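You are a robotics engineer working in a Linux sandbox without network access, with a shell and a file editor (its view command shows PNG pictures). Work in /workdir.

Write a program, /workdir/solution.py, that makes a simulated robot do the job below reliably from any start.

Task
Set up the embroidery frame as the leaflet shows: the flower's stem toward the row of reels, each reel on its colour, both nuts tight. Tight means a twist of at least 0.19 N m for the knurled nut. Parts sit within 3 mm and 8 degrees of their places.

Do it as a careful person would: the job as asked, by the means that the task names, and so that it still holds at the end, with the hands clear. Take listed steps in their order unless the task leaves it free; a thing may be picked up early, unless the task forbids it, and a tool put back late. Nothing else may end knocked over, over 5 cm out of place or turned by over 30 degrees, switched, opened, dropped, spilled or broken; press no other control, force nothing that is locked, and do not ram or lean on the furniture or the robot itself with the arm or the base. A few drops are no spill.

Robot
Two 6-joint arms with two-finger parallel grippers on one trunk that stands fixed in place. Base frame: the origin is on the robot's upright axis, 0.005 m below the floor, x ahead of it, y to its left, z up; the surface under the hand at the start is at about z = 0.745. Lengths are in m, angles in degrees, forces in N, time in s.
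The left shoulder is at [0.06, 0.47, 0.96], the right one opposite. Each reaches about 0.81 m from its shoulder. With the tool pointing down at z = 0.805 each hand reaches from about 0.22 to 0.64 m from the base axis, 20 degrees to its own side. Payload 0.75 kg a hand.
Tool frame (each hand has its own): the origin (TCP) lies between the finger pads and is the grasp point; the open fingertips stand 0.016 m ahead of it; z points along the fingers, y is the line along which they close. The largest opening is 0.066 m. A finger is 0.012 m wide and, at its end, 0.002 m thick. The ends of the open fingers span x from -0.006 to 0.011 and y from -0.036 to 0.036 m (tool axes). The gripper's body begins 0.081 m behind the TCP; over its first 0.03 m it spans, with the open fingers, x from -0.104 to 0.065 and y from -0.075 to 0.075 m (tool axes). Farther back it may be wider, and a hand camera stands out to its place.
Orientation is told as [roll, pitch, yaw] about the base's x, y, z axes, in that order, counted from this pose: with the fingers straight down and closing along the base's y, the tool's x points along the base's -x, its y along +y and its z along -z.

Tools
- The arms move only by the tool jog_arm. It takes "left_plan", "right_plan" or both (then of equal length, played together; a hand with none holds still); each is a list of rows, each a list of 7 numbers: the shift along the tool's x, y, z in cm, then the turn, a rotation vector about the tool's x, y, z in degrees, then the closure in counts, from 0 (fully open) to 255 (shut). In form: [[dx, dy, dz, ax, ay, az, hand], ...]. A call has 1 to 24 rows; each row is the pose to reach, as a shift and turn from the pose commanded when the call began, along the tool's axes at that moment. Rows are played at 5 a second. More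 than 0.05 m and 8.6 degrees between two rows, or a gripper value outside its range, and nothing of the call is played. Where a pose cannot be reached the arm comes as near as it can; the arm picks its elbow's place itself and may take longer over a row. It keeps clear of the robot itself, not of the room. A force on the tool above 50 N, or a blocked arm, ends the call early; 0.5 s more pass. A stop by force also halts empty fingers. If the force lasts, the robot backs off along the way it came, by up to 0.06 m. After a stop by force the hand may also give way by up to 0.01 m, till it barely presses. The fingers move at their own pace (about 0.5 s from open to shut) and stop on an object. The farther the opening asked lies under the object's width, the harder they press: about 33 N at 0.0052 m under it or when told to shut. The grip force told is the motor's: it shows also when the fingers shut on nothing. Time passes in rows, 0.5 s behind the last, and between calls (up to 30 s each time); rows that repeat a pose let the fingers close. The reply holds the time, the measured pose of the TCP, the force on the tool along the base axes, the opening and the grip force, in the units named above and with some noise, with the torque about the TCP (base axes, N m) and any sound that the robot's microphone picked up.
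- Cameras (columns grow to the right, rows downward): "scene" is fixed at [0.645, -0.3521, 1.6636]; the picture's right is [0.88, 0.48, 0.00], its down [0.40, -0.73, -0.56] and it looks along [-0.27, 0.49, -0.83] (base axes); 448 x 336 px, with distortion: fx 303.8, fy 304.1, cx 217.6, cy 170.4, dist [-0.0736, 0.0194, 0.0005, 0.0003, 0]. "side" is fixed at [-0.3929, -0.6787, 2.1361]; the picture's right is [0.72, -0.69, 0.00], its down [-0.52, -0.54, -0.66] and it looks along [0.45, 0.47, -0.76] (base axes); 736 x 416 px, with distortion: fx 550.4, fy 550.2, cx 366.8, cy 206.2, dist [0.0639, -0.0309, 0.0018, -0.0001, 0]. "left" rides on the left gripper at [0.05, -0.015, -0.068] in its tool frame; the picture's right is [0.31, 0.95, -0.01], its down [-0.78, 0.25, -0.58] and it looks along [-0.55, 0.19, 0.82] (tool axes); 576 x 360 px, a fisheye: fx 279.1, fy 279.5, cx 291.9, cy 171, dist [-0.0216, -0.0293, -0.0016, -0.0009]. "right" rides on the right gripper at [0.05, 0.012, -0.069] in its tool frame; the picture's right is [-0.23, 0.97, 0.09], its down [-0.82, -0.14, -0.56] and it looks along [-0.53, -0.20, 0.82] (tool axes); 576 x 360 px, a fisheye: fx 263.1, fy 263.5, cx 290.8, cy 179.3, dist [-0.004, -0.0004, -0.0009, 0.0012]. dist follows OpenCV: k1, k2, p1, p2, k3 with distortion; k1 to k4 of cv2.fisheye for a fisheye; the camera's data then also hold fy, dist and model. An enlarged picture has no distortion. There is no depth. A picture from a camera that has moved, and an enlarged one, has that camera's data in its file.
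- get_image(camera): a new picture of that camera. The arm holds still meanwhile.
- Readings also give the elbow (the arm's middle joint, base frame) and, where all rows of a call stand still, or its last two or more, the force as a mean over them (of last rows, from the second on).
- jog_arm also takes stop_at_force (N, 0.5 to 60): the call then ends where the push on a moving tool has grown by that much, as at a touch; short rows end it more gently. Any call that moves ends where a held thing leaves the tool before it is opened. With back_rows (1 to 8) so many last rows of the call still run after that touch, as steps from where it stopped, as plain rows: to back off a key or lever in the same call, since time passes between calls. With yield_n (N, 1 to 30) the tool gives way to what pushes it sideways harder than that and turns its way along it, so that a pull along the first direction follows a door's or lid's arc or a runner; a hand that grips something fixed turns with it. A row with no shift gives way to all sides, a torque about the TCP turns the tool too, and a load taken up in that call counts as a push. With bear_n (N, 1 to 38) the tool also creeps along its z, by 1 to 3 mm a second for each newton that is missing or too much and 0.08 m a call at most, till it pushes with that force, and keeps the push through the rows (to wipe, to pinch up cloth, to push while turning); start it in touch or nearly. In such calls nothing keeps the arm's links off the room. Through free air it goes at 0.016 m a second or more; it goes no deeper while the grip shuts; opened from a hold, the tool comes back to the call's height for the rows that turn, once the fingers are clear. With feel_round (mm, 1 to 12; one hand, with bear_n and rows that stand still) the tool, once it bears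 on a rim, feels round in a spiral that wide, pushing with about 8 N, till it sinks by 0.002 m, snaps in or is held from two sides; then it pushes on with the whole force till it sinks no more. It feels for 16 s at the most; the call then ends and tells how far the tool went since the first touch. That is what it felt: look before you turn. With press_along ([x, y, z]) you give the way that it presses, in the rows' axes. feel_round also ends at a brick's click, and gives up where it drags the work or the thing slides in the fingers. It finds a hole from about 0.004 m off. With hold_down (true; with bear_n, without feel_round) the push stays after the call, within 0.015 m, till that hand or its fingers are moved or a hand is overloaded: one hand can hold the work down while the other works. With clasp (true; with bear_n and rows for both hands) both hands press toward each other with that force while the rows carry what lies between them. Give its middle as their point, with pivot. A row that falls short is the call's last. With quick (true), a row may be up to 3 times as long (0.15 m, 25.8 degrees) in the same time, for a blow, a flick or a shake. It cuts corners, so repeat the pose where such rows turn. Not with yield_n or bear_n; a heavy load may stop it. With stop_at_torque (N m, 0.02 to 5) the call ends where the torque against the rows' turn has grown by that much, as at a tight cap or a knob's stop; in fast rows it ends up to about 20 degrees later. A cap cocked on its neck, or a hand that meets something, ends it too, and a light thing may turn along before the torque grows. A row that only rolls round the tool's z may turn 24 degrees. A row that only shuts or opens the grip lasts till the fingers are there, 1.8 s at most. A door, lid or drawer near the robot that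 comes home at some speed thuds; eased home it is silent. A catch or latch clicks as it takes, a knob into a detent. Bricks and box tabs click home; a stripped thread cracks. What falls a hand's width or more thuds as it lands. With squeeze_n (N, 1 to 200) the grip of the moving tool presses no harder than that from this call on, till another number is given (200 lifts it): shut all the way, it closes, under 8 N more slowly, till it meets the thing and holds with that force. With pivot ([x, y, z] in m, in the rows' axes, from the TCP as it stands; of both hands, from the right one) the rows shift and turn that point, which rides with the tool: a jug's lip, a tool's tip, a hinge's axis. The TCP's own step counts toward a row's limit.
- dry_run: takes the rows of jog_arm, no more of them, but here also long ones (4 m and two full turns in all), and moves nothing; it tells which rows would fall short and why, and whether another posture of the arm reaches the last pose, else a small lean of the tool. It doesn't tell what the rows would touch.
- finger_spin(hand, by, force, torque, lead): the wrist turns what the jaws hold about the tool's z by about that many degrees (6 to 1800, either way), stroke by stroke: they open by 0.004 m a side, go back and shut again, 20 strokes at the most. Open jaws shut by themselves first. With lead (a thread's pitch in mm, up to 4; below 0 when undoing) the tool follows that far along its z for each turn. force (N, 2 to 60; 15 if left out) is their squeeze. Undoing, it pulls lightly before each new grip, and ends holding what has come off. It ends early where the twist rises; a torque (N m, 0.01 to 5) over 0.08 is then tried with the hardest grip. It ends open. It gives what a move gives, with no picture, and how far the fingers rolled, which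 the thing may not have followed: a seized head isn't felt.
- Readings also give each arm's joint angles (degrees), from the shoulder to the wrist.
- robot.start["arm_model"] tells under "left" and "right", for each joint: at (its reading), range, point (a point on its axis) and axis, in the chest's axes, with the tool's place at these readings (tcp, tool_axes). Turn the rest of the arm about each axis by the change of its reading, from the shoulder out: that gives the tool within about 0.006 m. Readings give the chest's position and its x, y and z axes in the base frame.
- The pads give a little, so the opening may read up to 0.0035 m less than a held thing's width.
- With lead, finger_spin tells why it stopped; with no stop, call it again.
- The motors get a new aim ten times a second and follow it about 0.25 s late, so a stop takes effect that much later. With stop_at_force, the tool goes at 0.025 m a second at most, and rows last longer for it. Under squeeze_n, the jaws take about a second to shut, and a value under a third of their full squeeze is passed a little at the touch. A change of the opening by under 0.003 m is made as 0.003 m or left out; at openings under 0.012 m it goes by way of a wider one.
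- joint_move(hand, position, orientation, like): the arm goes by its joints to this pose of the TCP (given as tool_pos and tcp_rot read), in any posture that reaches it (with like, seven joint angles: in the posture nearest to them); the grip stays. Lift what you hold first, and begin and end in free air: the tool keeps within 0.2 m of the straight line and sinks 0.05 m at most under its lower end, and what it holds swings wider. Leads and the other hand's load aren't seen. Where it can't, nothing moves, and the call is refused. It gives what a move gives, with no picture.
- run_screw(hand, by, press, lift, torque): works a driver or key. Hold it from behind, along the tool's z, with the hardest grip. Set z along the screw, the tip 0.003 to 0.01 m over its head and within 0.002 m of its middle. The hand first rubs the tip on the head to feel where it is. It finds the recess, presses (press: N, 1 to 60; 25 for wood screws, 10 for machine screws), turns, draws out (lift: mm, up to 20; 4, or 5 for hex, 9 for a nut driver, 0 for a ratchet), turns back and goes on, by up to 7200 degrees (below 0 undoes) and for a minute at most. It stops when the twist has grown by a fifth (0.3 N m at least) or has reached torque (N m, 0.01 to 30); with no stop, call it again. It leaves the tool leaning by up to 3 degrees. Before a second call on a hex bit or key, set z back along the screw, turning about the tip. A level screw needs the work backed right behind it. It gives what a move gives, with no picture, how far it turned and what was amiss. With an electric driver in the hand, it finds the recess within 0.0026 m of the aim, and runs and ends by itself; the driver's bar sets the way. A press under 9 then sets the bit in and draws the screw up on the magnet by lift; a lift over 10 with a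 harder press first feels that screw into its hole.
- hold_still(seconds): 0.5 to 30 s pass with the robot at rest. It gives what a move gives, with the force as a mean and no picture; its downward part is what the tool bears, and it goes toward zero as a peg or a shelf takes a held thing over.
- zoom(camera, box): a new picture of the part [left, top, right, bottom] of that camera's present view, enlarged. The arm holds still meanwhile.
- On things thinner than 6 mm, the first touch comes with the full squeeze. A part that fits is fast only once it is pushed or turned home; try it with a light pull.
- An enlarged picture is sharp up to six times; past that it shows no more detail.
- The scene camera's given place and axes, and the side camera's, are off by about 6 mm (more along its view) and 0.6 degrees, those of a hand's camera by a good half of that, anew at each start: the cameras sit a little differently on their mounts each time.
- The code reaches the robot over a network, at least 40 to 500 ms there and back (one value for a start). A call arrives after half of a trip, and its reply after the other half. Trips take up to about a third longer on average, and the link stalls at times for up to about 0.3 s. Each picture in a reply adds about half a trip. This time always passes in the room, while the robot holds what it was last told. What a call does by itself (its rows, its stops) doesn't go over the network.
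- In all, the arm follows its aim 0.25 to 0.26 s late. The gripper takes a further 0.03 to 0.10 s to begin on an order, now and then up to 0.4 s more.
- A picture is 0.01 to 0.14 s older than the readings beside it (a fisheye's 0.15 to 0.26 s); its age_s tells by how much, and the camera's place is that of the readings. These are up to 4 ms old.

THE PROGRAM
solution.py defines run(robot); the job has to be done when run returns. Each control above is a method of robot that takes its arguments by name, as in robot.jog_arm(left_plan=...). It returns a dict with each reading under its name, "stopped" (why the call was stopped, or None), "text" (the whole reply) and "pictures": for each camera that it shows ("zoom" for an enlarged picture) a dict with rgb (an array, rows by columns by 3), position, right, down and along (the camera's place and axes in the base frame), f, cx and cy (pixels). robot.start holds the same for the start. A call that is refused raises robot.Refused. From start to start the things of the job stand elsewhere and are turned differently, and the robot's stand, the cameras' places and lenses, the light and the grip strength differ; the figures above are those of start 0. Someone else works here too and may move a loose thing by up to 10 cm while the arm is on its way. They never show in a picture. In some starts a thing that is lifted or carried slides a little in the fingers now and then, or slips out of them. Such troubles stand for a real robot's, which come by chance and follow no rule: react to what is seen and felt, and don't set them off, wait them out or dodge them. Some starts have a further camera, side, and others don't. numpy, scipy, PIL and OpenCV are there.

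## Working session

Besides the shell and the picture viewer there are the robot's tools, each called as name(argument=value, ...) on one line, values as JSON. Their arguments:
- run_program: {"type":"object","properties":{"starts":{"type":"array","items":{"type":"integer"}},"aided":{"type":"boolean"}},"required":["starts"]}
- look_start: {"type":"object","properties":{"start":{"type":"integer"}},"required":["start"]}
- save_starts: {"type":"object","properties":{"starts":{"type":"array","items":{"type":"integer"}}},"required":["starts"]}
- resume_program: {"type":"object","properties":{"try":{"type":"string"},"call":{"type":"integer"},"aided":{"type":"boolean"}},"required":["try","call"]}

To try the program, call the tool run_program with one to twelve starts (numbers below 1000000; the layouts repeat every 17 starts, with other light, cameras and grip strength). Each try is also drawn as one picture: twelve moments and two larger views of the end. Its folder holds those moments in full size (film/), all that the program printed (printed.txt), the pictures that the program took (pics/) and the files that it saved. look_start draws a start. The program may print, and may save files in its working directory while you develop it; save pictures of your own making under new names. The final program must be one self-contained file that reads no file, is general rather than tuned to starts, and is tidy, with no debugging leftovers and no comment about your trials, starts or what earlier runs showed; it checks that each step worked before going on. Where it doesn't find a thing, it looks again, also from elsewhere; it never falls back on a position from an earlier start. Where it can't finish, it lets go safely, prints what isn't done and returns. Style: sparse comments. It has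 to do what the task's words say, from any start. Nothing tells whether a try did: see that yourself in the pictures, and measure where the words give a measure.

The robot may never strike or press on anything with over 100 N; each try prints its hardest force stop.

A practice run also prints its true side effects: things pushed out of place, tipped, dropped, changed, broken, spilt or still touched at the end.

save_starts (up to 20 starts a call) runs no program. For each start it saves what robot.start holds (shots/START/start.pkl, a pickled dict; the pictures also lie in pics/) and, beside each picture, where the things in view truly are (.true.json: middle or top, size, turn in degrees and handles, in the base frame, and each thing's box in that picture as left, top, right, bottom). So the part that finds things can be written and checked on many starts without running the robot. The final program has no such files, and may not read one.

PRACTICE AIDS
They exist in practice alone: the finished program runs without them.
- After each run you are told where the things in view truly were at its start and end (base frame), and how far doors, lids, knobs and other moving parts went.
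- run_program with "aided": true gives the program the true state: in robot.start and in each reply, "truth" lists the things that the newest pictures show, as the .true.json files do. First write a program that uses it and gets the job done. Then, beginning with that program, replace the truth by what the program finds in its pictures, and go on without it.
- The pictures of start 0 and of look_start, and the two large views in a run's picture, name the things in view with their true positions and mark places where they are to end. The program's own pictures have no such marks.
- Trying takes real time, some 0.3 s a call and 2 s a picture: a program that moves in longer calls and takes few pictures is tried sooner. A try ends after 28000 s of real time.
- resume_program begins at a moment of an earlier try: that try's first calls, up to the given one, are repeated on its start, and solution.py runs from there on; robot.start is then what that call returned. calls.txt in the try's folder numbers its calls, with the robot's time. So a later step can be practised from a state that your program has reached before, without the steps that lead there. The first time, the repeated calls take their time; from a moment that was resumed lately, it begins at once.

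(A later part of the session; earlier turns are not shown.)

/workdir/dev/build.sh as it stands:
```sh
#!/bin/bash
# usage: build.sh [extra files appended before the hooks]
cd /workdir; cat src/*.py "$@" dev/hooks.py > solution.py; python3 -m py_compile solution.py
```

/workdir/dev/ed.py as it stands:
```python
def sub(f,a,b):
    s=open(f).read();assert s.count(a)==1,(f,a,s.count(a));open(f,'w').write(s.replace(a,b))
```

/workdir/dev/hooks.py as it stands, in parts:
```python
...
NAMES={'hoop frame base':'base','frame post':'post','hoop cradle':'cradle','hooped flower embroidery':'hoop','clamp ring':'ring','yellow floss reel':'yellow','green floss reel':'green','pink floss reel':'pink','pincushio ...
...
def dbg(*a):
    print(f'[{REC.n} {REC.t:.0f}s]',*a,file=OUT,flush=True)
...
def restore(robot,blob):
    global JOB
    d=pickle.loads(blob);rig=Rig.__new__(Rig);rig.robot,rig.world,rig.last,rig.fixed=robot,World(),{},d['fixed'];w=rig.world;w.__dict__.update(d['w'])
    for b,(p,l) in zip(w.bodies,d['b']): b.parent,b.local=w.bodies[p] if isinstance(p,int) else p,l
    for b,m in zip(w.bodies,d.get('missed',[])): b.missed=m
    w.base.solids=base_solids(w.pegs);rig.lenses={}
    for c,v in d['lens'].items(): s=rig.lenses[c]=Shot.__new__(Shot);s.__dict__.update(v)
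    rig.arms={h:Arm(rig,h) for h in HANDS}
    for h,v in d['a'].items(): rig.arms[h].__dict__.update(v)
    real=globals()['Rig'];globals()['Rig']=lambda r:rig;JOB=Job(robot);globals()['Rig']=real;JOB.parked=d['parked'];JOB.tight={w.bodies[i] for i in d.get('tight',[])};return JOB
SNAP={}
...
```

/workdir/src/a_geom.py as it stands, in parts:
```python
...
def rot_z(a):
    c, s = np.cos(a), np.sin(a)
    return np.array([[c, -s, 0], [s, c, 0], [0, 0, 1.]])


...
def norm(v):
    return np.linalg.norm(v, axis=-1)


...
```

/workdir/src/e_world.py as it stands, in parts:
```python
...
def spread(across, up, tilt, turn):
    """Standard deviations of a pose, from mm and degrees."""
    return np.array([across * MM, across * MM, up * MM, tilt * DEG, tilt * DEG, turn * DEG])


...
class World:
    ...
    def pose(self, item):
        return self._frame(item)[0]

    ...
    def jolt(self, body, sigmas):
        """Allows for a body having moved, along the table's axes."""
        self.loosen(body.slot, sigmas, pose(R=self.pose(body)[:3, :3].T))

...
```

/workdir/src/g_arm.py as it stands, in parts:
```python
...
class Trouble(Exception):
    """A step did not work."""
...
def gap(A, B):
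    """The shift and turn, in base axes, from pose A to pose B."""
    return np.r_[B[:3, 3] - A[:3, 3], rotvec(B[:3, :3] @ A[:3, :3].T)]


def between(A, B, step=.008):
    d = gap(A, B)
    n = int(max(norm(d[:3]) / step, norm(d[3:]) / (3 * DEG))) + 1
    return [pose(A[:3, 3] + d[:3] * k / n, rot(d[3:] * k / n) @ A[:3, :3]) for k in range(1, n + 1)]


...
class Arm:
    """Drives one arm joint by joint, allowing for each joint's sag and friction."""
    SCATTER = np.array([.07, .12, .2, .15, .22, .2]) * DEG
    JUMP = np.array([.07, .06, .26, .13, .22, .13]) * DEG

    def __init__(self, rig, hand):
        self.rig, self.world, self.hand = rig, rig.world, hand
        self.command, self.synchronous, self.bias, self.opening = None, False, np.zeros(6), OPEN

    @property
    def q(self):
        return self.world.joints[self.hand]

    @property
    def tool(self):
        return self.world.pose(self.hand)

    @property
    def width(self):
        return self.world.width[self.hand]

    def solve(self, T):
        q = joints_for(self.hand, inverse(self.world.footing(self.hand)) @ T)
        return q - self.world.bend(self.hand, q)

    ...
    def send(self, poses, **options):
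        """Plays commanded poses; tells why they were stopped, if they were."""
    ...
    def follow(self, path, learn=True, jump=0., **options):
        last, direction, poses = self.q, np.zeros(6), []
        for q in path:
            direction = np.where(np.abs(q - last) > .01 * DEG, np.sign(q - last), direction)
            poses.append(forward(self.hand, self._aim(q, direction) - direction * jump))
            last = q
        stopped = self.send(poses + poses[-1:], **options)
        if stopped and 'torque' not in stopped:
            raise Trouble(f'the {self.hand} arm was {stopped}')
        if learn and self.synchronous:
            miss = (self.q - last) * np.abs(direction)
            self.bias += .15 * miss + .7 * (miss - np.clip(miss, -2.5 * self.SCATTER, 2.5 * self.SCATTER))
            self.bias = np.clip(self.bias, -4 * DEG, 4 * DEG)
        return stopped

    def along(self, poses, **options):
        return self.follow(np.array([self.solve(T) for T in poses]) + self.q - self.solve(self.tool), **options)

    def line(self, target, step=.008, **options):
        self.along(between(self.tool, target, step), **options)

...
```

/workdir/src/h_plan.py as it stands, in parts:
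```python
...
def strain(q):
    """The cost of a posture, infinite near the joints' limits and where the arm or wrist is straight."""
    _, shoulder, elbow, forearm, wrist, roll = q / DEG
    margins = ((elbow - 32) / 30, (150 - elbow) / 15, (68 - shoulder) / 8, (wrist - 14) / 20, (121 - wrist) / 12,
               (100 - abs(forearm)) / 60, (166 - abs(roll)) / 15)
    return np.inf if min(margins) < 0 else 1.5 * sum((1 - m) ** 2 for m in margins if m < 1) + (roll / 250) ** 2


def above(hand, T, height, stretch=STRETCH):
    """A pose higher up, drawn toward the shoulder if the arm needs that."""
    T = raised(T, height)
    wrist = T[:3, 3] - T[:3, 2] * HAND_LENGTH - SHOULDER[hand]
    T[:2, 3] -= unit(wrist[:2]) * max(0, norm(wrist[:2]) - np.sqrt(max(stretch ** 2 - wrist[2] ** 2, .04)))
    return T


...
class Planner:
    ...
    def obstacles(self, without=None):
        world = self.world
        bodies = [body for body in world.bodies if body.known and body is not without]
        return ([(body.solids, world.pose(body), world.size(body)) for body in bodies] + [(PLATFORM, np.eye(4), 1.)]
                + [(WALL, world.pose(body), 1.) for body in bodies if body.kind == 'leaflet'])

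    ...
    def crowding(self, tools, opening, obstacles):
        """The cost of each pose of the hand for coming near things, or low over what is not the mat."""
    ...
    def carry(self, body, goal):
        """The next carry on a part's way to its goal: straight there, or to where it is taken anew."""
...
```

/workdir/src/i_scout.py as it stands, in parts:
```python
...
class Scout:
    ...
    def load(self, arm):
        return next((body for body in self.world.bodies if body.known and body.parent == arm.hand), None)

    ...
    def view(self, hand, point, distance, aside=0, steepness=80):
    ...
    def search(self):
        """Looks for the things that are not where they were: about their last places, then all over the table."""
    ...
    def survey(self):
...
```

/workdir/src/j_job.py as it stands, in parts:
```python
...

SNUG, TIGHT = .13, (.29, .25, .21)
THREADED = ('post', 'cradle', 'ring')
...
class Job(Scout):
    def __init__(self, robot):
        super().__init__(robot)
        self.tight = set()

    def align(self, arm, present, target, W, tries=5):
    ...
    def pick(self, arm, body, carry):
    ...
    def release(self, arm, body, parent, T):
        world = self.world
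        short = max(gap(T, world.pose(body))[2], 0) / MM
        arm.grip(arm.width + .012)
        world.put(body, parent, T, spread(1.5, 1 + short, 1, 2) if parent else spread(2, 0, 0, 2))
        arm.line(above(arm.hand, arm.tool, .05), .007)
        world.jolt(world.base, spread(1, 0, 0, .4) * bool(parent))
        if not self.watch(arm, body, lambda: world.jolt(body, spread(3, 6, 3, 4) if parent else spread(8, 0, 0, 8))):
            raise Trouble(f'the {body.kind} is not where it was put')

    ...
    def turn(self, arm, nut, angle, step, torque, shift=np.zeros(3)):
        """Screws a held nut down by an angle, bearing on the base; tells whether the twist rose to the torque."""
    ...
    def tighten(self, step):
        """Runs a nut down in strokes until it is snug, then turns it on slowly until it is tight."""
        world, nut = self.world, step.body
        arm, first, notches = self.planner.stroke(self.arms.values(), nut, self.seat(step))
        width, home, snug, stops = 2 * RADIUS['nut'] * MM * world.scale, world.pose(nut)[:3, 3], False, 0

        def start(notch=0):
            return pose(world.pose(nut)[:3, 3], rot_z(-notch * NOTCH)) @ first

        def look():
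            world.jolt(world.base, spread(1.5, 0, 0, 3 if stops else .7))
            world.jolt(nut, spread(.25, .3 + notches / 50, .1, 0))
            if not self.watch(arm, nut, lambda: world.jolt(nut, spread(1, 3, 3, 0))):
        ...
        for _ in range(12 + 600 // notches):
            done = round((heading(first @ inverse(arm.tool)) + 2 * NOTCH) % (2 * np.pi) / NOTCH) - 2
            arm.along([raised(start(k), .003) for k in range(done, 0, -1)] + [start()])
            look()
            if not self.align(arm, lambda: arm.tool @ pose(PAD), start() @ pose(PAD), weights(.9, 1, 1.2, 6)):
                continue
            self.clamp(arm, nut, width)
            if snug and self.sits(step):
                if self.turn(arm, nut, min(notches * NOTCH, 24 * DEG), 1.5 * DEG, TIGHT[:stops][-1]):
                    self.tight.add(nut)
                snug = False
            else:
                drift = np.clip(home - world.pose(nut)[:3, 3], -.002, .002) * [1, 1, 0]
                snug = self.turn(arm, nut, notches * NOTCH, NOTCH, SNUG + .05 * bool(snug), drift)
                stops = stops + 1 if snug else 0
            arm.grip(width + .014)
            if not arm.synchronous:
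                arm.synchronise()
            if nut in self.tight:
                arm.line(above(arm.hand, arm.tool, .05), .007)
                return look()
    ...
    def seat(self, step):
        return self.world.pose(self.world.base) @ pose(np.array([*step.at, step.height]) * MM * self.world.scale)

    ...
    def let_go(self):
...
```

```bash
cd /workdir && awk -F'[][ ]' '$2>=700' runs/021_start104/dbg.txt | grep -v "nudge\|moved" | cut -c1-200 | head -70
```

```text
[700 1221s] turn 322 0.13 stop False w 0.0224 Tz 0.01 before ((0.843, -140.0, 0), ([0.494, -0.002], -107.0))
[701 1222s]   grip right 38.1 -> 38.4 0.1
[704 1232s]   see right  base:0.68/82 crad:0.08/40 ring:0.62/187 hoop:0.18/55 cush:0.53/9 pink:0.84/13 post:0.25/13 nut:0.73/60 righ:0.94/55
[706 1235s]   grip right 0.0 -> 22.7 32.5
[708 1246s] turn 322 0.13 stop False w 0.0227 Tz 0.03 before ((0.842, -106.0, 0), ([0.495, -0.002], -107.0))
[709 1247s]   grip right 38.1 -> 37.7 0.1
[712 1257s]   see right  base:0.71/88 crad:0.10/40 ring:0.58/189 hoop:0.16/57 cush:0.56/8 pink:0.80/15 post:0.24/13 nut:0.71/59 righ:0.95/54
[715 1261s]   grip right 0.0 -> 22.9 33.1
[716 1266s] STOPPED jog_arm stopped in row 21 (right hand): the torque grew by the amount asked
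[716 1266s] turn 322 0.13 stop True w 0.0229 Tz -0.24 before ((0.841, -70.0, 0), ([0.496, -0.003], -107.0))
[717 1267s]   grip right 38.1 -> 38.0 0.0
[720 1273s]   see right  base:0.76/88 crad:0.13/38 ring:0.55/188 hoop:0.19/59 cush:0.57/8 pink:0.80/15 post:0.28/11 nut:0.74/59 righ:0.88/55
[726 1280s]   grip right 0.0 -> 22.7 33.4
[727 1285s] turn 24 0.29 stop False w 0.0224 Tz 0.37 before ((0.841, 143.0, 0), ([0.496, -0.003], -107.0))
[728 1286s]   grip right 38.1 -> 38.4 0.1
[730 1288s]   see right  base:0.77/89 crad:0.20/37 ring:0.56/191 hoop:0.16/56 cush:0.36/10 pink:0.73/18 post:0.28/12 nut:0.74/56 righ:0.92/55
[734 1292s]   grip right 0.0 -> 22.7 33.1
[735 1293s] STOPPED jog_arm stopped in row 2 (right hand): the torque grew by the amount asked
[735 1293s] turn 322 0.13 stop True w 0.023 Tz -0.25 before ((0.841, 134.0, 0), ([0.495, -0.004], -107.0))
[736 1295s]   grip right 38.1 -> 38.0 0.0
[739 1296s]   see right  base:0.82/85 crad:0.13/38 ring:0.55/184 hoop:0.27/57 cush:0.44/8 pink:0.76/13 post:0.19/15 nut:0.77/57 righ:0.88/55
[744 1302s]   grip right 0.0 -> 22.7 32.9
[745 1307s] turn 24 0.25 stop False w 0.0224 Tz 0.31 before ((0.841, 134.0, 0), ([0.495, -0.004], -107.0))
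[746 1308s]   grip right 38.1 -> 38.4 0.1
[748 1309s]   see right  base:0.77/85 crad:0.17/36 ring:0.55/173 hoop:0.18/57 cush:0.46/8 pink:0.82/9 post:0.25/12 nut:0.74/59 righ:0.87/53
[750 1312s]   grip right 0.0 -> 22.7 32.9
[751 1313s] STOPPED jog_arm stopped in row 3 (right hand): the torque grew by the amount asked
[751 1313s] turn 322 0.13 stop True w 0.0226 Tz -0.23 before ((0.841, 133.0, 0), ([0.495, -0.004], -107.0))
[752 1315s]   grip right 38.1 -> 38.4 0.1
[755 1316s]   see right  base:0.08/73 crad:0.07/40 ring:0.06/181 hoop:0.24/53 cush:0.00/7 pink:0.00/6 post:0.23/15 nut:0.70/59 righ:0.97/55
[759 1321s]   grip right 0.0 -> 22.4 33.4
[760 1327s] turn 24 0.21 stop False w 0.0224 Tz 0.21 before ((0.841, 124.0, 0), ([0.507, -0.003], -116.0))
[761 1328s]   grip right 38.1 -> 38.4 0.0
[763 1330s]   see right  base:0.06/84 crad:0.10/34 ring:0.06/161 hoop:0.21/62 cush:0.14/7 pink:0.00/5 post:0.49/11 nut:0.70/62 righ:0.90/51
[768 1336s]   grip right 0.0 -> 22.5 33.2
[769 1337s] STOPPED jog_arm stopped in row 3 (right hand): the torque grew by the amount asked
[769 1337s] turn 322 0.13 stop True w 0.0224 Tz -0.35 before ((0.841, 120.0, 0), ([0.506, -0.004], -116.0))
[770 1338s]   grip right 38.1 -> 38.4 0.0
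[773 1340s]   see right  base:0.67/64 crad:0.17/28 ring:0.57/175 hoop:0.12/59 pink:0.98/2 post:0.28/13 nut:0.70/58 righ:0.93/55
[775 1343s]   grip right 0.0 -> 22.5 32.8
[776 1348s] turn 24 0.21 stop False w 0.0225 Tz 0.18 before ((0.841, 121.0, 0), ([0.506, -0.004], -116.0))
[777 1349s]   grip right 38.1 -> 38.5 0.1
[779 1351s]   see right  base:0.86/57 crad:0.21/25 ring:0.41/171 hoop:0.11/60 pink:0.34/3 post:0.21/11 nut:0.68/57 righ:0.98/55
[783 1356s]   grip right 0.0 -> 22.6 32.7
[784 1357s] STOPPED jog_arm stopped in row 3 (right hand): the torque grew by the amount asked
[784 1357s] turn 322 0.13 stop True w 0.0225 Tz -0.36 before ((0.841, 118.0, 0), ([0.505, -0.005], -117.0))
[785 1358s]   grip right 38.1 -> 38.4 0.0
[788 1360s]   see right  base:0.83/55 crad:0.18/33 ring:0.60/176 hoop:0.15/61 post:0.31/12 nut:0.67/61 righ:0.97/55
[792 1365s]   grip right 0.0 -> 22.6 33.0
[793 1368s] STOPPED jog_arm stopped in row 6 (right hand): the torque grew by the amount asked
[793 1368s] turn 24 0.21 stop True w 0.0224 Tz -0.09 before ((0.841, 118.0, 0), ([0.505, -0.006], -117.0))
[794 1369s]   grip right 38.1 -> 38.4 0.0
[797 1372s]   see right  base:0.76/140 crad:0.04/28 ring:0.63/224 hoop:0.12/56 cush:0.32/17 pink:0.80/29 gree:0.68/17 yell:0.65/12 post:0.27/11 nut:0.50/41 righ:0.86/55
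[797 1372s] seat error [ 0.3 -0.3 -0.7  0.2 -0.8 -0. ] True
[800 1383s]   grip right 66.0 -> 66.0 0.2
[800 1383s] === MARK end
```

```bash
cd /workdir && cat dev/nuts2.py; cat dev/show.py
```

```text
exec(open('/workdir/dev/off.py').read())
D=pickle.load(open('/tmp/nuts.pkl','rb'))
R=[];ims=[];tags=[]
for run,i,j,held,on,blob,l in D:
    if not (held or on) and i%3: continue
    w=world_of(blob);sh=shot_of({i:l},i);b=w.bodies[j];T0=inverse(w.eye(sh))@w.pose(b)
    s=w.observe(sh).get(b,(0,0));T=inverse(w.eye(sh))@w.pose(b)
    d=apply(T,UP*.015)-apply(T0,UP*.015);v=unit(T[:3,3])
    R.append((held,on,s[0],d@v/MM,norm(d-d@v*v)/MM,abs(T[:3,2]@v)))
    if (run[1:3]+'_'+run[9:],i) in (('20_16',357),('20_16',352),('20_16',375),('18_11',488),('18_7',434),('18_5',587),('18_5',564),('20_4',377),('20_9',340),('18_11',321),('20_13',390),('18_7',551),('18_7',420),('18_5',416),('20_8',402),('20_2',340),('18_11',307),('20_14',340),('20_3',386),('18_11',301)):
        P=apply(T,UP*.015);u=sh.project(P);r=int(.02*sh.focal[0]/norm(P))*4
        ims.append(cv2.getRectSubPix(draw(w,sh,4),(2*r,2*r),tuple(map(float,u*4+1.5))));tags.append(f'{run[1:3]}_{run[9:]} {i} {s[0]:.2f}')
R=np.array(R,float)
for n,k in (('held',R[:,0]>0),('on',R[:,1]>0),('table',R[:,:2].sum(1)==0)):
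    for m,kk in (('steep',R[:,5]>.88),('flat',R[:,5]<=.88)):
        r=R[k&kk];print(n,m,len(r),'share',np.quantile(r[:,2],[0,.05,.25,.5]),'along',r[:,3].mean().round(2),r[:,3].std().round(2),'across',r[:,4].mean().round(2))
mont(ims,'/workdir/pics/show.png',5,300,300,tags)
# usage: show.py run idx... [-raw] [-z]
exec(open('/workdir/dev/off.py').read())
ims=[];tags=[]
for a in sys.argv[1:]:
    if a[0]=='-': continue
    if '_' in a: run=a;L=load(run);S=snaps(run);continue
    i=int(a);w=world_of(S['pic',i]);sh=shot_of(L,i)
    if '-pre' not in sys.argv: print(i,fmt(w.observe(sh)))
    ims.append(cv2.resize(sh.rgb,None,fx=2,fy=2) if '-raw' in sys.argv else draw(w,sh,2));tags.append(f'{run} {i}')
    if '-c' in sys.argv and sh.model=='fisheye': ims[-1]=ims[-1][100:560,250:900]
c=2 if len(ims)<=4 else 3
mont(ims,'/workdir/pics/show.png',c,1500//c,(1060 if '-c' in sys.argv else 940)//c,tags)
```

```bash
cd /workdir && cat > dev/tq2.py <<'E'
import pickle,glob,sys,numpy as np
for f in sorted(glob.glob('/workdir/runs/%s*/log.pkl'%sys.argv[1])):
    L=pickle.load(open(f,'rb'));out=[];free=[]
    for i,(n,k,r) in enumerate(L):
        if 'stop_at_torque' in k and 'refused' not in r:
            h='left' if 'left_plan' in k else 'right';nx=L[i+1]
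            if 'stop_at_torque' in nx[1]: continue
            d=r[h+'_ft_torque'][2]-nx[2][h+'_ft_torque'][2]
            if k['stop_at_torque']>.2 or r['stopped']: out.append(f"{k['stop_at_torque']}:{'S'+r['stopped'].split()[3] if r['stopped'] else '%.2f'%d}")
            else: free.append(d)
    if free: print(f.split('/')[-2],'free',np.percentile(free,[0,50,100]).round(2),' '.join(out))
E
python3 dev/tq2.py 02[01]
```

```text
020_start1 free [0.03 0.03 0.03] 
020_start13 free [0.03 0.03 0.03] 
020_start14 free [0.05 0.05 0.05] 
020_start15 free [0.09 0.09 0.09] 
020_start2 free [0.24 0.24 0.24] 
020_start3 free [0.03 0.03 0.03] 
020_start4 free [0.06 0.06 0.06] 
020_start8 free [0. 0. 0.] 
020_start9 free [0.08 0.08 0.08] 
021_start102 free [0.   0.06 0.11] 0.13:S12 0.29:0.23 0.13:S2 0.25:S4 0.13:S12 0.29:S16
021_start103 free [-0.03  0.07  0.28] 0.13:S7 0.29:S4 0.13:S9 0.29:0.45 0.13:S3 0.25:S4
021_start104 free [-0.05  0.04  0.33] 0.13:S2 0.29:S4 0.13:S21 0.29:0.33 0.13:S2 0.25:0.26 0.13:S3 0.21:0.18 0.13:S3 0.21:0.16 0.13:S3 0.21:S6
021_start106 free [-0.24  0.03  0.1 ] 0.13:S15 0.29:S6 0.13:S14 0.29:S3
021_start108 free [-0.02  0.02  0.21] 0.13:S15 0.29:S14 0.13:S5 0.29:0.19 0.13:S3 0.25:S6
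021_start110 free [-0.02  0.13  0.25] 0.13:S21 0.29:S4 0.13:S4 0.13:S4 0.29:0.09 0.13:S5 0.29:0.25 0.13:S2 0.25:S3
021_start111 free [-0.04  0.03  0.12] 0.13:S9 0.29:0.12 0.13:S2 0.25:0.06 0.13:S2 0.21:S3 0.13:S11 0.29:-0.04 0.13:S3 0.25:S13
021_start112 free [0.   0.06 0.11] 0.13:S8 0.29:0.10 0.13:S3 0.25:0.18 0.13:S3 0.21:S10 0.13:S7 0.29:0.09 0.13:S3 0.25:S7
021_start114 free [-0.06  0.11  0.45] 0.13:S12 0.29:0.27 0.13:S2 0.25:S3 0.13:S24 0.29:0.15 0.13:S3 0.25:0.32 0.13:S3 0.21:S11
021_start118 free [-0.03  0.05  0.07] 0.13:S12 0.29:0.15 0.13:S2 0.25:S6 0.13:S7 0.29:S3
```

```bash
cd /workdir && cat > dev/tq3.py <<'E'
# true yaw of the nut against the base around each final turn
import pickle,glob,sys,numpy as np
for f in sorted(glob.glob('/workdir/runs/%s*/log.pkl'%sys.argv[1])):
    L=pickle.load(open(f,'rb'));out=[]
    def yaw(i,h):
        r=L[i][2];p=np.array(r[h+'_tool_pos']);ns=[t for t in r.get('truth',[]) if t['name']=='knurled nut' and np.linalg.norm(t['centre']-p)<.03];bs=[t for t in r.get('truth',[]) if t['name']=='hoop frame base']
        return (ns[0]['yaw'] if ns else np.nan),(bs[0]['yaw'] if bs else np.nan)
    W=lambda a:(a+180)%360-180
    for i,(n,k,r) in enumerate(L):
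        if 'stop_at_torque' in k and 'refused' not in r and (k['stop_at_torque']>.2 or r['stopped']):
            h='left' if 'left_plan' in k else 'right'
            a,b=yaw(i-1,h),yaw(i+1,h);db=-W(b[1]-a[1]);dn=-W(b[0]-a[0])-db
            tilt=np.hypot(*r[h+'_tcp_rot'][:2])
            out.append(f"{k['stop_at_torque']}{'S'+r['stopped'].split()[3] if r['stopped'] else ''}[n{dn:.0f} b{db:.0f} T{r[h+'_ft_torque'][2]}]"+(f' {h} {tilt:.0f}\n     ' if r['stopped'] and k['stop_at_torque']>.2 else ''))
    if out: print(f.split('/')[-2],' '.join(out))
E
python3 dev/tq3.py 021
```

```text
021_start102 0.13S12[n79 b-0 T-0.25] 0.29[n5 b-0 T0.25] 0.13S2[n6 b-0 T-0.28] 0.25S4[n0 b-0 T0.0] left 3
      0.13S12[n83 b-0 T-0.19] 0.29S16[n3 b-0 T-0.11] left 3
     
021_start103 0.13S7[n45 b-1 T-0.24] 0.29S4[n1 b-0 T-0.3] left 35
      0.13S9[n56 b-0 T-0.14] 0.29[n16 b-0 T0.43] 0.13S3[n-4 b-0 T-0.42] 0.25S4[n0 b-0 T-0.1] right 16
     
021_start104 0.13S2[n3 b-1 T-0.34] 0.29S4[n1 b-0 T-0.16] left 23
      0.13S21[n147 b-0 T-0.24] 0.29[n10 b-0 T0.37] 0.13S2[n0 b-0 T-0.25] 0.25[n1 b-0 T0.31] 0.13S3[n0 b9 T-0.23] 0.21[n5 b-0 T0.21] 0.13S3[n-1 b-0 T-0.35] 0.21[n2 b1 T0.18] 0.13S3[n0 b-0 T-0.36] 0.21S6[n0 b-0 T-0.09] right 2
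     
021_start106 0.13S15[n107 b-0 T-0.33] 0.29S6[n4 b-0 T-0.05] left 5
      0.13S14[n94 b-0 T-0.42] 0.29S3[n2 b-0 T-0.41] right 26
     
021_start108 0.13S15[n100 b-0 T-0.36] 0.29S14[n5 b-0 T-0.02] left 10
      0.13S5[n31 b-0 T-0.2] 0.29[n8 b-0 T0.29] 0.13S3[n3 b6 T-0.29] 0.25S6[n1 b-0 T-0.09] left 10
     
021_start110 0.13S21[n148 b-0 T-0.35] 0.29S4[n1 b-0 T-0.2] left 5
      0.13S4[n23 b-0 T-0.13] 0.13S4[n21 b1 T-0.1] 0.29[n25 b-0 T0.13] 0.13S5[n28 b1 T-0.23] 0.29[n13 b-0 T0.39] 0.13S2[n4 b-0 T-0.29] 0.25S3[n0 b-0 T-0.28] right 16
     
021_start111 0.13S9[n52 b-0 T-0.1] 0.29[n1 b-0 T0.19] 0.13S2[n0 b-0 T-0.08] 0.25[n1 b-0 T0.09] 0.13S2[n2 b-0 T-0.1] 0.21S3[n0 b-0 T-0.1] left 4
      0.13S11[n53 b-0 T-0.22] 0.29[n3 b-0 T-0.02] 0.13S3[n1 b-0 T-0.25] 0.25S13[n0 b-0 T-0.05] left 4
     
021_start112 0.13S8[n54 b-0 T-0.2] 0.29[n11 b-0 T0.2] 0.13S3[n4 b-1 T-0.35] 0.25[n1 b-0 T0.23] 0.13S3[n-1 b-0 T-0.28] 0.21S10[n0 b-0 T-0.07] right 8
      0.13S7[n40 b-0 T-0.23] 0.29[n6 b-0 T0.14] 0.13S3[n1 b-0 T-0.27] 0.25S7[n0 b-0 T-0.01] right 1
     
021_start114 0.13S12[n78 b-0 T-0.37] 0.29[n8 b-0 T0.18] 0.13S2[n0 b-0 T-0.15] 0.25S3[n0 b-0 T-0.3] left 39
      0.13S24[n175 b-0 T-0.16] 0.29[n8 b-0 T0.19] 0.13S3[n2 b-0 T-0.4] 0.25[n2 b-0 T0.28] 0.13S3[n0 b-0 T-0.31] 0.21S11[n1 b-0 T-0.18] left 13
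     
021_start118 0.13S12[n77 b-0 T-0.34] 0.29[n8 b-0 T0.2] 0.13S2[n7 b-0 T-0.53] 0.25S6[n0 b-0 T0.0] left 9
      0.13S7[n43 b-0 T-0.38] 0.29S3[n0 b-0 T-0.1] right 5
     
```

```bash
cd /workdir && ls runs/021_start111 | head; cat runs/021_start111/printed.txt | head -30; python3 - <<'E'
import pickle
L=pickle.load(open('/workdir/runs/021_start111/log.pkl','rb'))
r=L[-1][2]
for t in r['truth']:
    if t['name'] in('knurled nut','hoop frame base'): print(t)
for i,(n,k,r) in enumerate(L):
    if 'stop_at_torque' in k and (r['stopped'] or k['stop_at_torque']>.2): print(i,k['stop_at_torque'],L[i-1][2]['left_ft_torque'],L[i-1][2]['left_joint angles'][-1],L[i-1][2]['left_gripper_width'],'->',r['left_ft_torque'],r['left_joint angles'][-1],r['left_gripper_width'],r['left_gripper_force'],r['stopped'])
E
```

```text
calls.txt
dbg.txt
film
film.png
log.pkl
pics
printed.txt
snap.pkl
solution.py
The frame is set up.
calls 611, real 1771 s, cpu 53 s
{'name': 'hoop frame base', 'centre': [0.378, 0.102, 0.794], 'size': [0.241, 0.199, 0.106], 'yaw': -83.0, 'tilt': 0, 'foot_top_z': [0.741, 0.848]}
{'name': 'knurled nut', 'centre': [0.418, 0.023, 0.845], 'size': [0.024, 0.024, 0.014], 'yaw': -124.0, 'tilt': 0, 'foot_top_z': [0.838, 0.852]}
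{'name': 'knurled nut', 'centre': [0.398, 0.188, 0.845], 'size': [0.024, 0.024, 0.014], 'yaw': 24.0, 'tilt': 0, 'foot_top_z': [0.838, 0.852]}
434 0.13 [-0.06, -0.04, 0.04] -18.1 0.0224 -> [-0.31, -0.27, -0.1] -74.5 0.0224 33.2 stopped in row 9 (left hand): the torque grew by the amount asked; the commanded pose is now the measured one
442 0.29 [0.02, 0.15, 0.09] 160.2 0.0227 -> [0.2, 0.28, 0.19] 136.6 0.0222 33.0 None
447 0.13 [0.18, 0.31, -0.02] 161.1 0.0226 -> [-0.25, -0.26, -0.08] 159.3 0.0227 32.7 stopped in row 2 (left hand): the torque grew by the amount asked; the commanded pose is now the measured one
453 0.25 [0.14, 0.34, -0.01] 160.9 0.0226 -> [0.19, 0.31, 0.09] 137.4 0.0224 33.1 None
458 0.13 [-0.06, 0.03, 0.01] 161.2 0.0226 -> [-0.14, -0.27, -0.1] 159.5 0.0226 33.5 stopped in row 2 (left hand): the torque grew by the amount asked; the commanded pose is now the measured one
466 0.21 [-0.01, 0.11, 0.06] 161.0 0.0224 -> [-0.22, -0.26, -0.1] 159.8 0.0226 33.2 stopped in row 3 (left hand): the torque grew by the amount asked; the commanded pose is now the measured one
582 0.13 [-0.23, -0.23, -0.03] 157.8 0.0229 -> [-0.24, -0.16, -0.22] 91.6 0.0222 33.2 stopped in row 11 (left hand): the torque grew by the amount asked; the commanded pose is now the measured one
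592 0.29 [0.11, 0.01, 0.01] 157.2 0.0224 -> [-0.23, -0.24, -0.02] 133.1 0.0218 33.4 None
597 0.13 [0.16, 0.34, -0.01] 157.9 0.0228 -> [-0.13, -0.2, -0.25] 147.8 0.0223 32.8 stopped in row 3 (left hand): the torque grew by the amount asked; the commanded pose is now the measured one
603 0.25 [0.18, 0.35, -0.02] 158.0 0.0228 -> [0.0, -0.08, -0.05] 141.6 0.0223 32.9 stopped in row 13 (left hand): the torque grew by the amount asked; the commanded pose is now the measured one
```

```bash
cd /workdir && export OMP_NUM_THREADS=1 OPENBLAS_NUM_THREADS=1; awk -F'[][ ]' '$2>=252 && $2<300' runs/021_start116/dbg.txt | grep -v "nudge\|moved" | cut -c1-180 | head -24; python3 dev/show.py 021_start116 244 254
```

```text
[253 466s]   grip left 20.3 -> 20.4 0.1
[254 466s]   see left  base:0.27/2 crad:0.70/75 ring:0.79/65 left:0.88/54
[261 475s]   grip left 0.0 -> 7.1 33.0
[263 477s]   see left  crad:0.85/22 ring:0.00/7 left:0.93/17 | cradle err [-0.3  1.6  0.4] tilt 0.3/0 yaw -92.9/-93.0 doubt 0.86
[266 484s]   see left  base:0.75/69 crad:0.94/4 ring:0.91/160 cush:0.68/3 left:0.97/17 | cradle err [0.2 0.1 0.1] tilt 0.4/0 yaw -89.2/-89.0 doubt 2.57
[266 484s] RETRIEVE cradle False cradle err [0.2 0.1 0.1] tilt 0.4/0 yaw -89.2/-89.0
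[266 484s] TROUBLE the cradle is not in the fingers as it should be
[271 496s]   grip left 19.1 -> 19.2 0.1
[273 499s]   see left  base:0.46/5 crad:0.71/92 ring:0.83/91 left:0.94/54
[273 499s] placed cradle err [ 0.2  0.6 -0.3] tilt 0.0/0 yaw -92.3/-92.0 [ 0.3  0.1  0.  -0.  -0.  -0. ]
[273 499s] SURVEY
[276 505s]   grip left 66.0 -> 65.5 0.0
[277 505s]   anchor side True
[277 505s]   see side z base:0.70/252 cush:0.46/14 pink:0.85/25 gree:0.60/24 yell:0.82/28 post:0.66/24 post:0.65/24
[277 505s]   found leaflet 
[278 505s]   anchor scene True
[278 505s]   see scene z base:0.78/171 cush:0.49/11 pink:0.88/23 gree:0.79/19 yell:0.80/24 post:0.74/25 post:0.78/24
[280 512s]   anchor left True
[280 512s]   see left  base:0.78/248 cush:0.38/21 pink:0.51/20 gree:0.55/17 yell:0.58/19 post:0.65/22 post:0.67/23 left:0.80/56
[280 512s]   found ring ring err [ 0.   1.8 -0.8] tilt 0.0/0 yaw 39.0/39.0
[280 512s]   found hoop hoop err [ 0.8  0.6 -0.7] tilt 0.0/0 yaw -63.4/-63.0
[282 518s]   anchor left True
[282 518s]   see left  base:0.76/305 ring:0.74/17 hoop:0.00/25 cush:0.44/29 pink:0.60/23 gree:0.56/22 yell:0.71/30 post:0.58/23 post:0.63/27 left:0.90/52
[282 518s]   found cradle cradle err [-1.   1.  -0.3] tilt 0.0/0 yaw 88.3/-92.0
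244 cradle:0.35/61 ring:0.74/43 left:0.62/101
254 base:0.30/3 cradle:0.73/95 ring:0.79/65 left:0.65/128
```

View /workdir/pics/show.png

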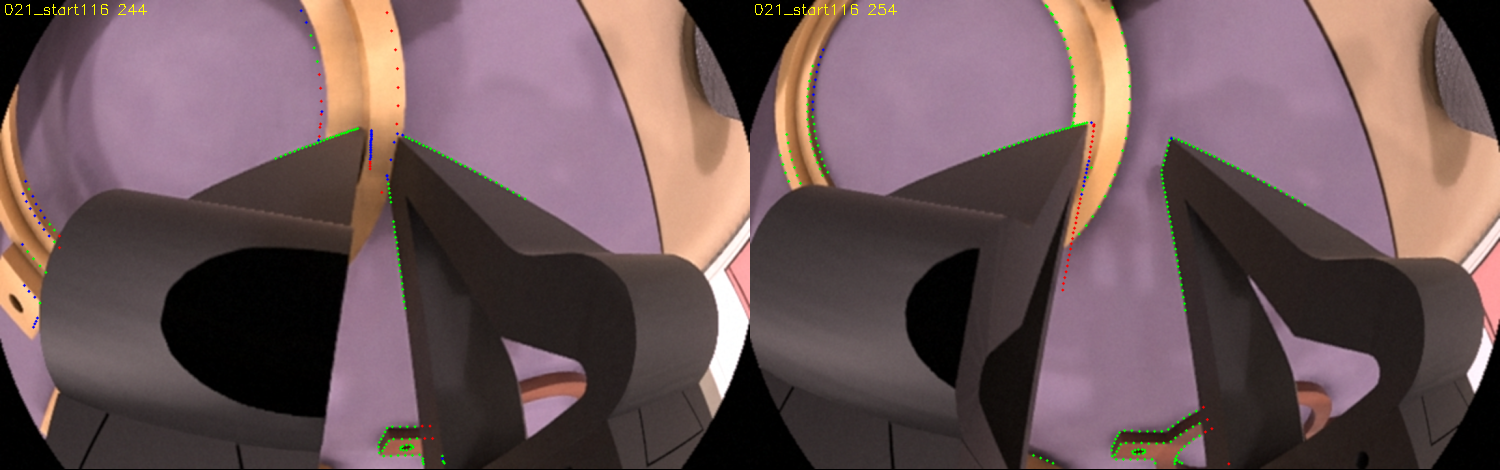

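```bash
cd /workdir && python3 - <<'E'
import re,glob,numpy as np
for f in sorted(glob.glob('/workdir/runs/021*/dbg.txt')):
    L=open(f).read().split('\n');G=[]
    for i,b in enumerate(L):
        m=re.search(r'moved \w+ (\d+) miss .* F \[(.*)\]',b)
        if m:
            v=eval(m.group(2));nx=[l for l in L[i+1:i+12] if re.search(r'\] (thrust|coax|turn|placed|  grip)',l)]
            G.append((v[2],nx[0].split(']')[1].split()[0] if nx else ''))
    print(f.split('/')[-2],sorted(G)[-6:])
E
```

```text
021_start102 [(8.1, 'turn'), (8.9, 'coax'), (9.2, 'grip'), (9.4, 'turn'), (10.0, 'grip'), (14.1, 'grip')]
021_start103 [(7.1, 'grip'), (7.3, 'thrust'), (7.6, 'grip'), (10.6, 'grip'), (11.9, 'grip'), (13.3, 'grip')]
021_start104 [(7.2, 'grip'), (9.2, 'grip'), (10.1, 'turn'), (10.6, 'turn'), (11.2, 'turn'), (13.0, 'turn')]
021_start105 [(6.1, 'grip'), (6.4, ''), (6.6, ''), (6.8, 'grip'), (7.0, ''), (7.8, 'grip')]
021_start106 [(7.4, 'grip'), (8.9, 'grip'), (11.5, 'coax'), (11.8, 'grip'), (12.8, 'grip'), (13.0, 'grip')]
021_start108 [(8.3, 'grip'), (8.6, 'thrust'), (8.6, 'turn'), (9.1, 'thrust'), (9.8, 'grip'), (13.0, 'grip')]
021_start110 [(9.6, 'grip'), (9.8, 'grip'), (9.9, 'grip'), (10.8, 'turn'), (12.6, 'turn'), (12.9, 'coax')]
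021_start111 [(10.2, 'turn'), (10.8, 'grip'), (11.2, 'grip'), (11.8, 'grip'), (12.1, 'turn'), (14.7, 'grip')]
021_start112 [(8.5, 'grip'), (9.2, 'grip'), (11.0, 'thrust'), (12.1, 'turn'), (13.6, 'grip'), (17.6, 'grip')]
021_start114 [(7.2, 'grip'), (7.6, 'grip'), (8.4, 'grip'), (8.6, 'grip'), (8.8, 'grip'), (11.5, 'coax')]
021_start116 [(37.5, ''), (38.9, ''), (44.2, 'grip'), (45.4, 'grip'), (45.7, 'grip'), (49.2, 'grip')]
021_start118 [(9.6, 'thrust'), (9.9, 'turn'), (10.2, 'grip'), (12.5, 'grip'), (12.8, 'turn'), (12.9, 'grip')]
```

```bash
cd /workdir && python3 - <<'E'
import sys;sys.path.insert(0,'dev')
from ed import sub
f='src/g_arm.py'
sub(f,"""    def solve(self, T):
""","""    @property
    def pressure(self):
        return self.rig.last[self.hand + '_contact_force'][2]

    def solve(self, T):
""")
sub(f,"""        stopped = self.send(poses + poses[-1:], **options)
        if stopped and 'torque' not in stopped:
            raise Trouble(f'the {self.hand} arm was {stopped}')
        if learn and self.synchronous:
""","""        before = self.pressure
        stopped = self.send(poses + poses[-1:], **options)
        if stopped and 'torque' not in stopped:
            raise Trouble(f'the {self.hand} arm was {stopped}')
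        if self.pressure > max(before, 18 if learn else 28):
            raise Trouble(f'the {self.hand} hand presses on something')
        if learn and self.synchronous and self.pressure < 9:
""")
f='src/j_job.py'
sub(f,"""        arm.line(above(arm.hand, arm.tool, .05), .007)
        world.jolt(world.base, spread(1, 0, 0, .4) * bool(parent))
""","""        arm.line(above(arm.hand, arm.tool, .05), .007 if parent else .0015)
        world.jolt(world.base, spread(1, 0, 0, .4) * bool(parent))
""")
sub(f,"SNUG, TIGHT = .13, (.29, .25, .21)","SNUG, TIGHT = .13, (.29, .25, .21, .21, .2, .19, .19)")
sub(f,"        self.tight = set()\n","        self.tight = {}\n")
sub(f,"""                if self.turn(arm, nut, min(notches * NOTCH, 24 * DEG), 1.5 * DEG, TIGHT[:stops][-1]):
                    self.tight.add(nut)
                snug = False
""","""                felt = bool(self.turn(arm, nut, min(notches * NOTCH, 24 * DEG), 1.5 * DEG, TIGHT[:stops][-1]))
                if felt or stops >= len(TIGHT) or abs(gap(home, self.seat(step))[5]) > 17 * DEG:
                    self.tight[nut] = felt
                snug = False
""")
sub(f,"width, home, snug, stops = 2 * RADIUS['nut'] * MM * world.scale, world.pose(nut)[:3, 3], False, 0","width, home, snug, stops = 2 * RADIUS['nut'] * MM * world.scale, self.seat(step), False, 0")
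sub(f,"drift = np.clip(home - world.pose(nut)[:3, 3], -.002, .002) * [1, 1, 0]","drift = np.clip(gap(world.pose(nut), home)[:3], -.003, .003) * [1, 1, 0]")
sub('dev/hooks.py',"JOB.tight={w.bodies[i] for i in d.get('tight',[])}","JOB.tight={w.bodies[i]:True for i in d.get('tight',[])}")
E
cat > dev/x_drop.py <<'E'
def run(robot):
    job=Job(robot);job.survey();w=job.world;rng=np.random.default_rng(int(abs(w.scale)*1e6));spots=[]
    for body in [b for b in w.bodies if b.kind in HOLDS and b.kind not in WALLS]:
        try:
            if not body.known: continue
            T=w.pose(body);carry,_=job.planner.carry(body,T);arm=job.use(carry.hand)
            if not job.pick(arm,body,carry): continue
            h=rng.uniform(.03,.12);a=rng.choice([0,0,25,50])*DEG
            arm.line(above(arm.hand,arm.tool,.03),.006)
            G=above(arm.hand,arm.tool,h-.029)
            if a:
                for _ in range(30):
                    G2=pose(G[:3,3],rot(rot_z(rng.uniform(0,7))[0]*a)@G[:3,:3])
                    if np.isfinite(strain(arm.solve(G2))) and np.isfinite(job.planner.crowding([G2],.04,job.planner.obstacles(body))[0]) and np.abs(arm.solve(G2)-arm.q).max()<1.3: G=G2;break
                else: a=0
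            P=between(arm.tool,G,.02);arm.along(P[:-1] or P)
            arm.opening=arm.width+.014;arm.along(P[-1:]*4)
            body.parent=body.local=None;spots.append((carry.hand,T[:3,3]))
            r=robot.hold_still(seconds=2);t=min([t for t in r['truth'] if NAMES.get(t['name'])==body.kind],key=lambda t:norm(t['centre']-T[:3,3]),default=None)
            dbg('DROP',body.kind,f'h {h:.2f} a {a/DEG:.0f}',t and ((t['centre']-T[:3,3])/MM,t['tilt']))
            arm.line(above(arm.hand,arm.tool,.04),.02)
        except Trouble:
            job.let_go();body.parent=body.local=None
    for hand,p in sorted(spots,key=lambda s:s[0]):
        for way in ((.36, 0, 68), (.27, 40, 55), (.27, -40, 80)):
            with contextlib.suppress(Trouble): job.view(hand,p,*way)
E
dev/build.sh dev/x_drop.py
```

```text
(no output)
```

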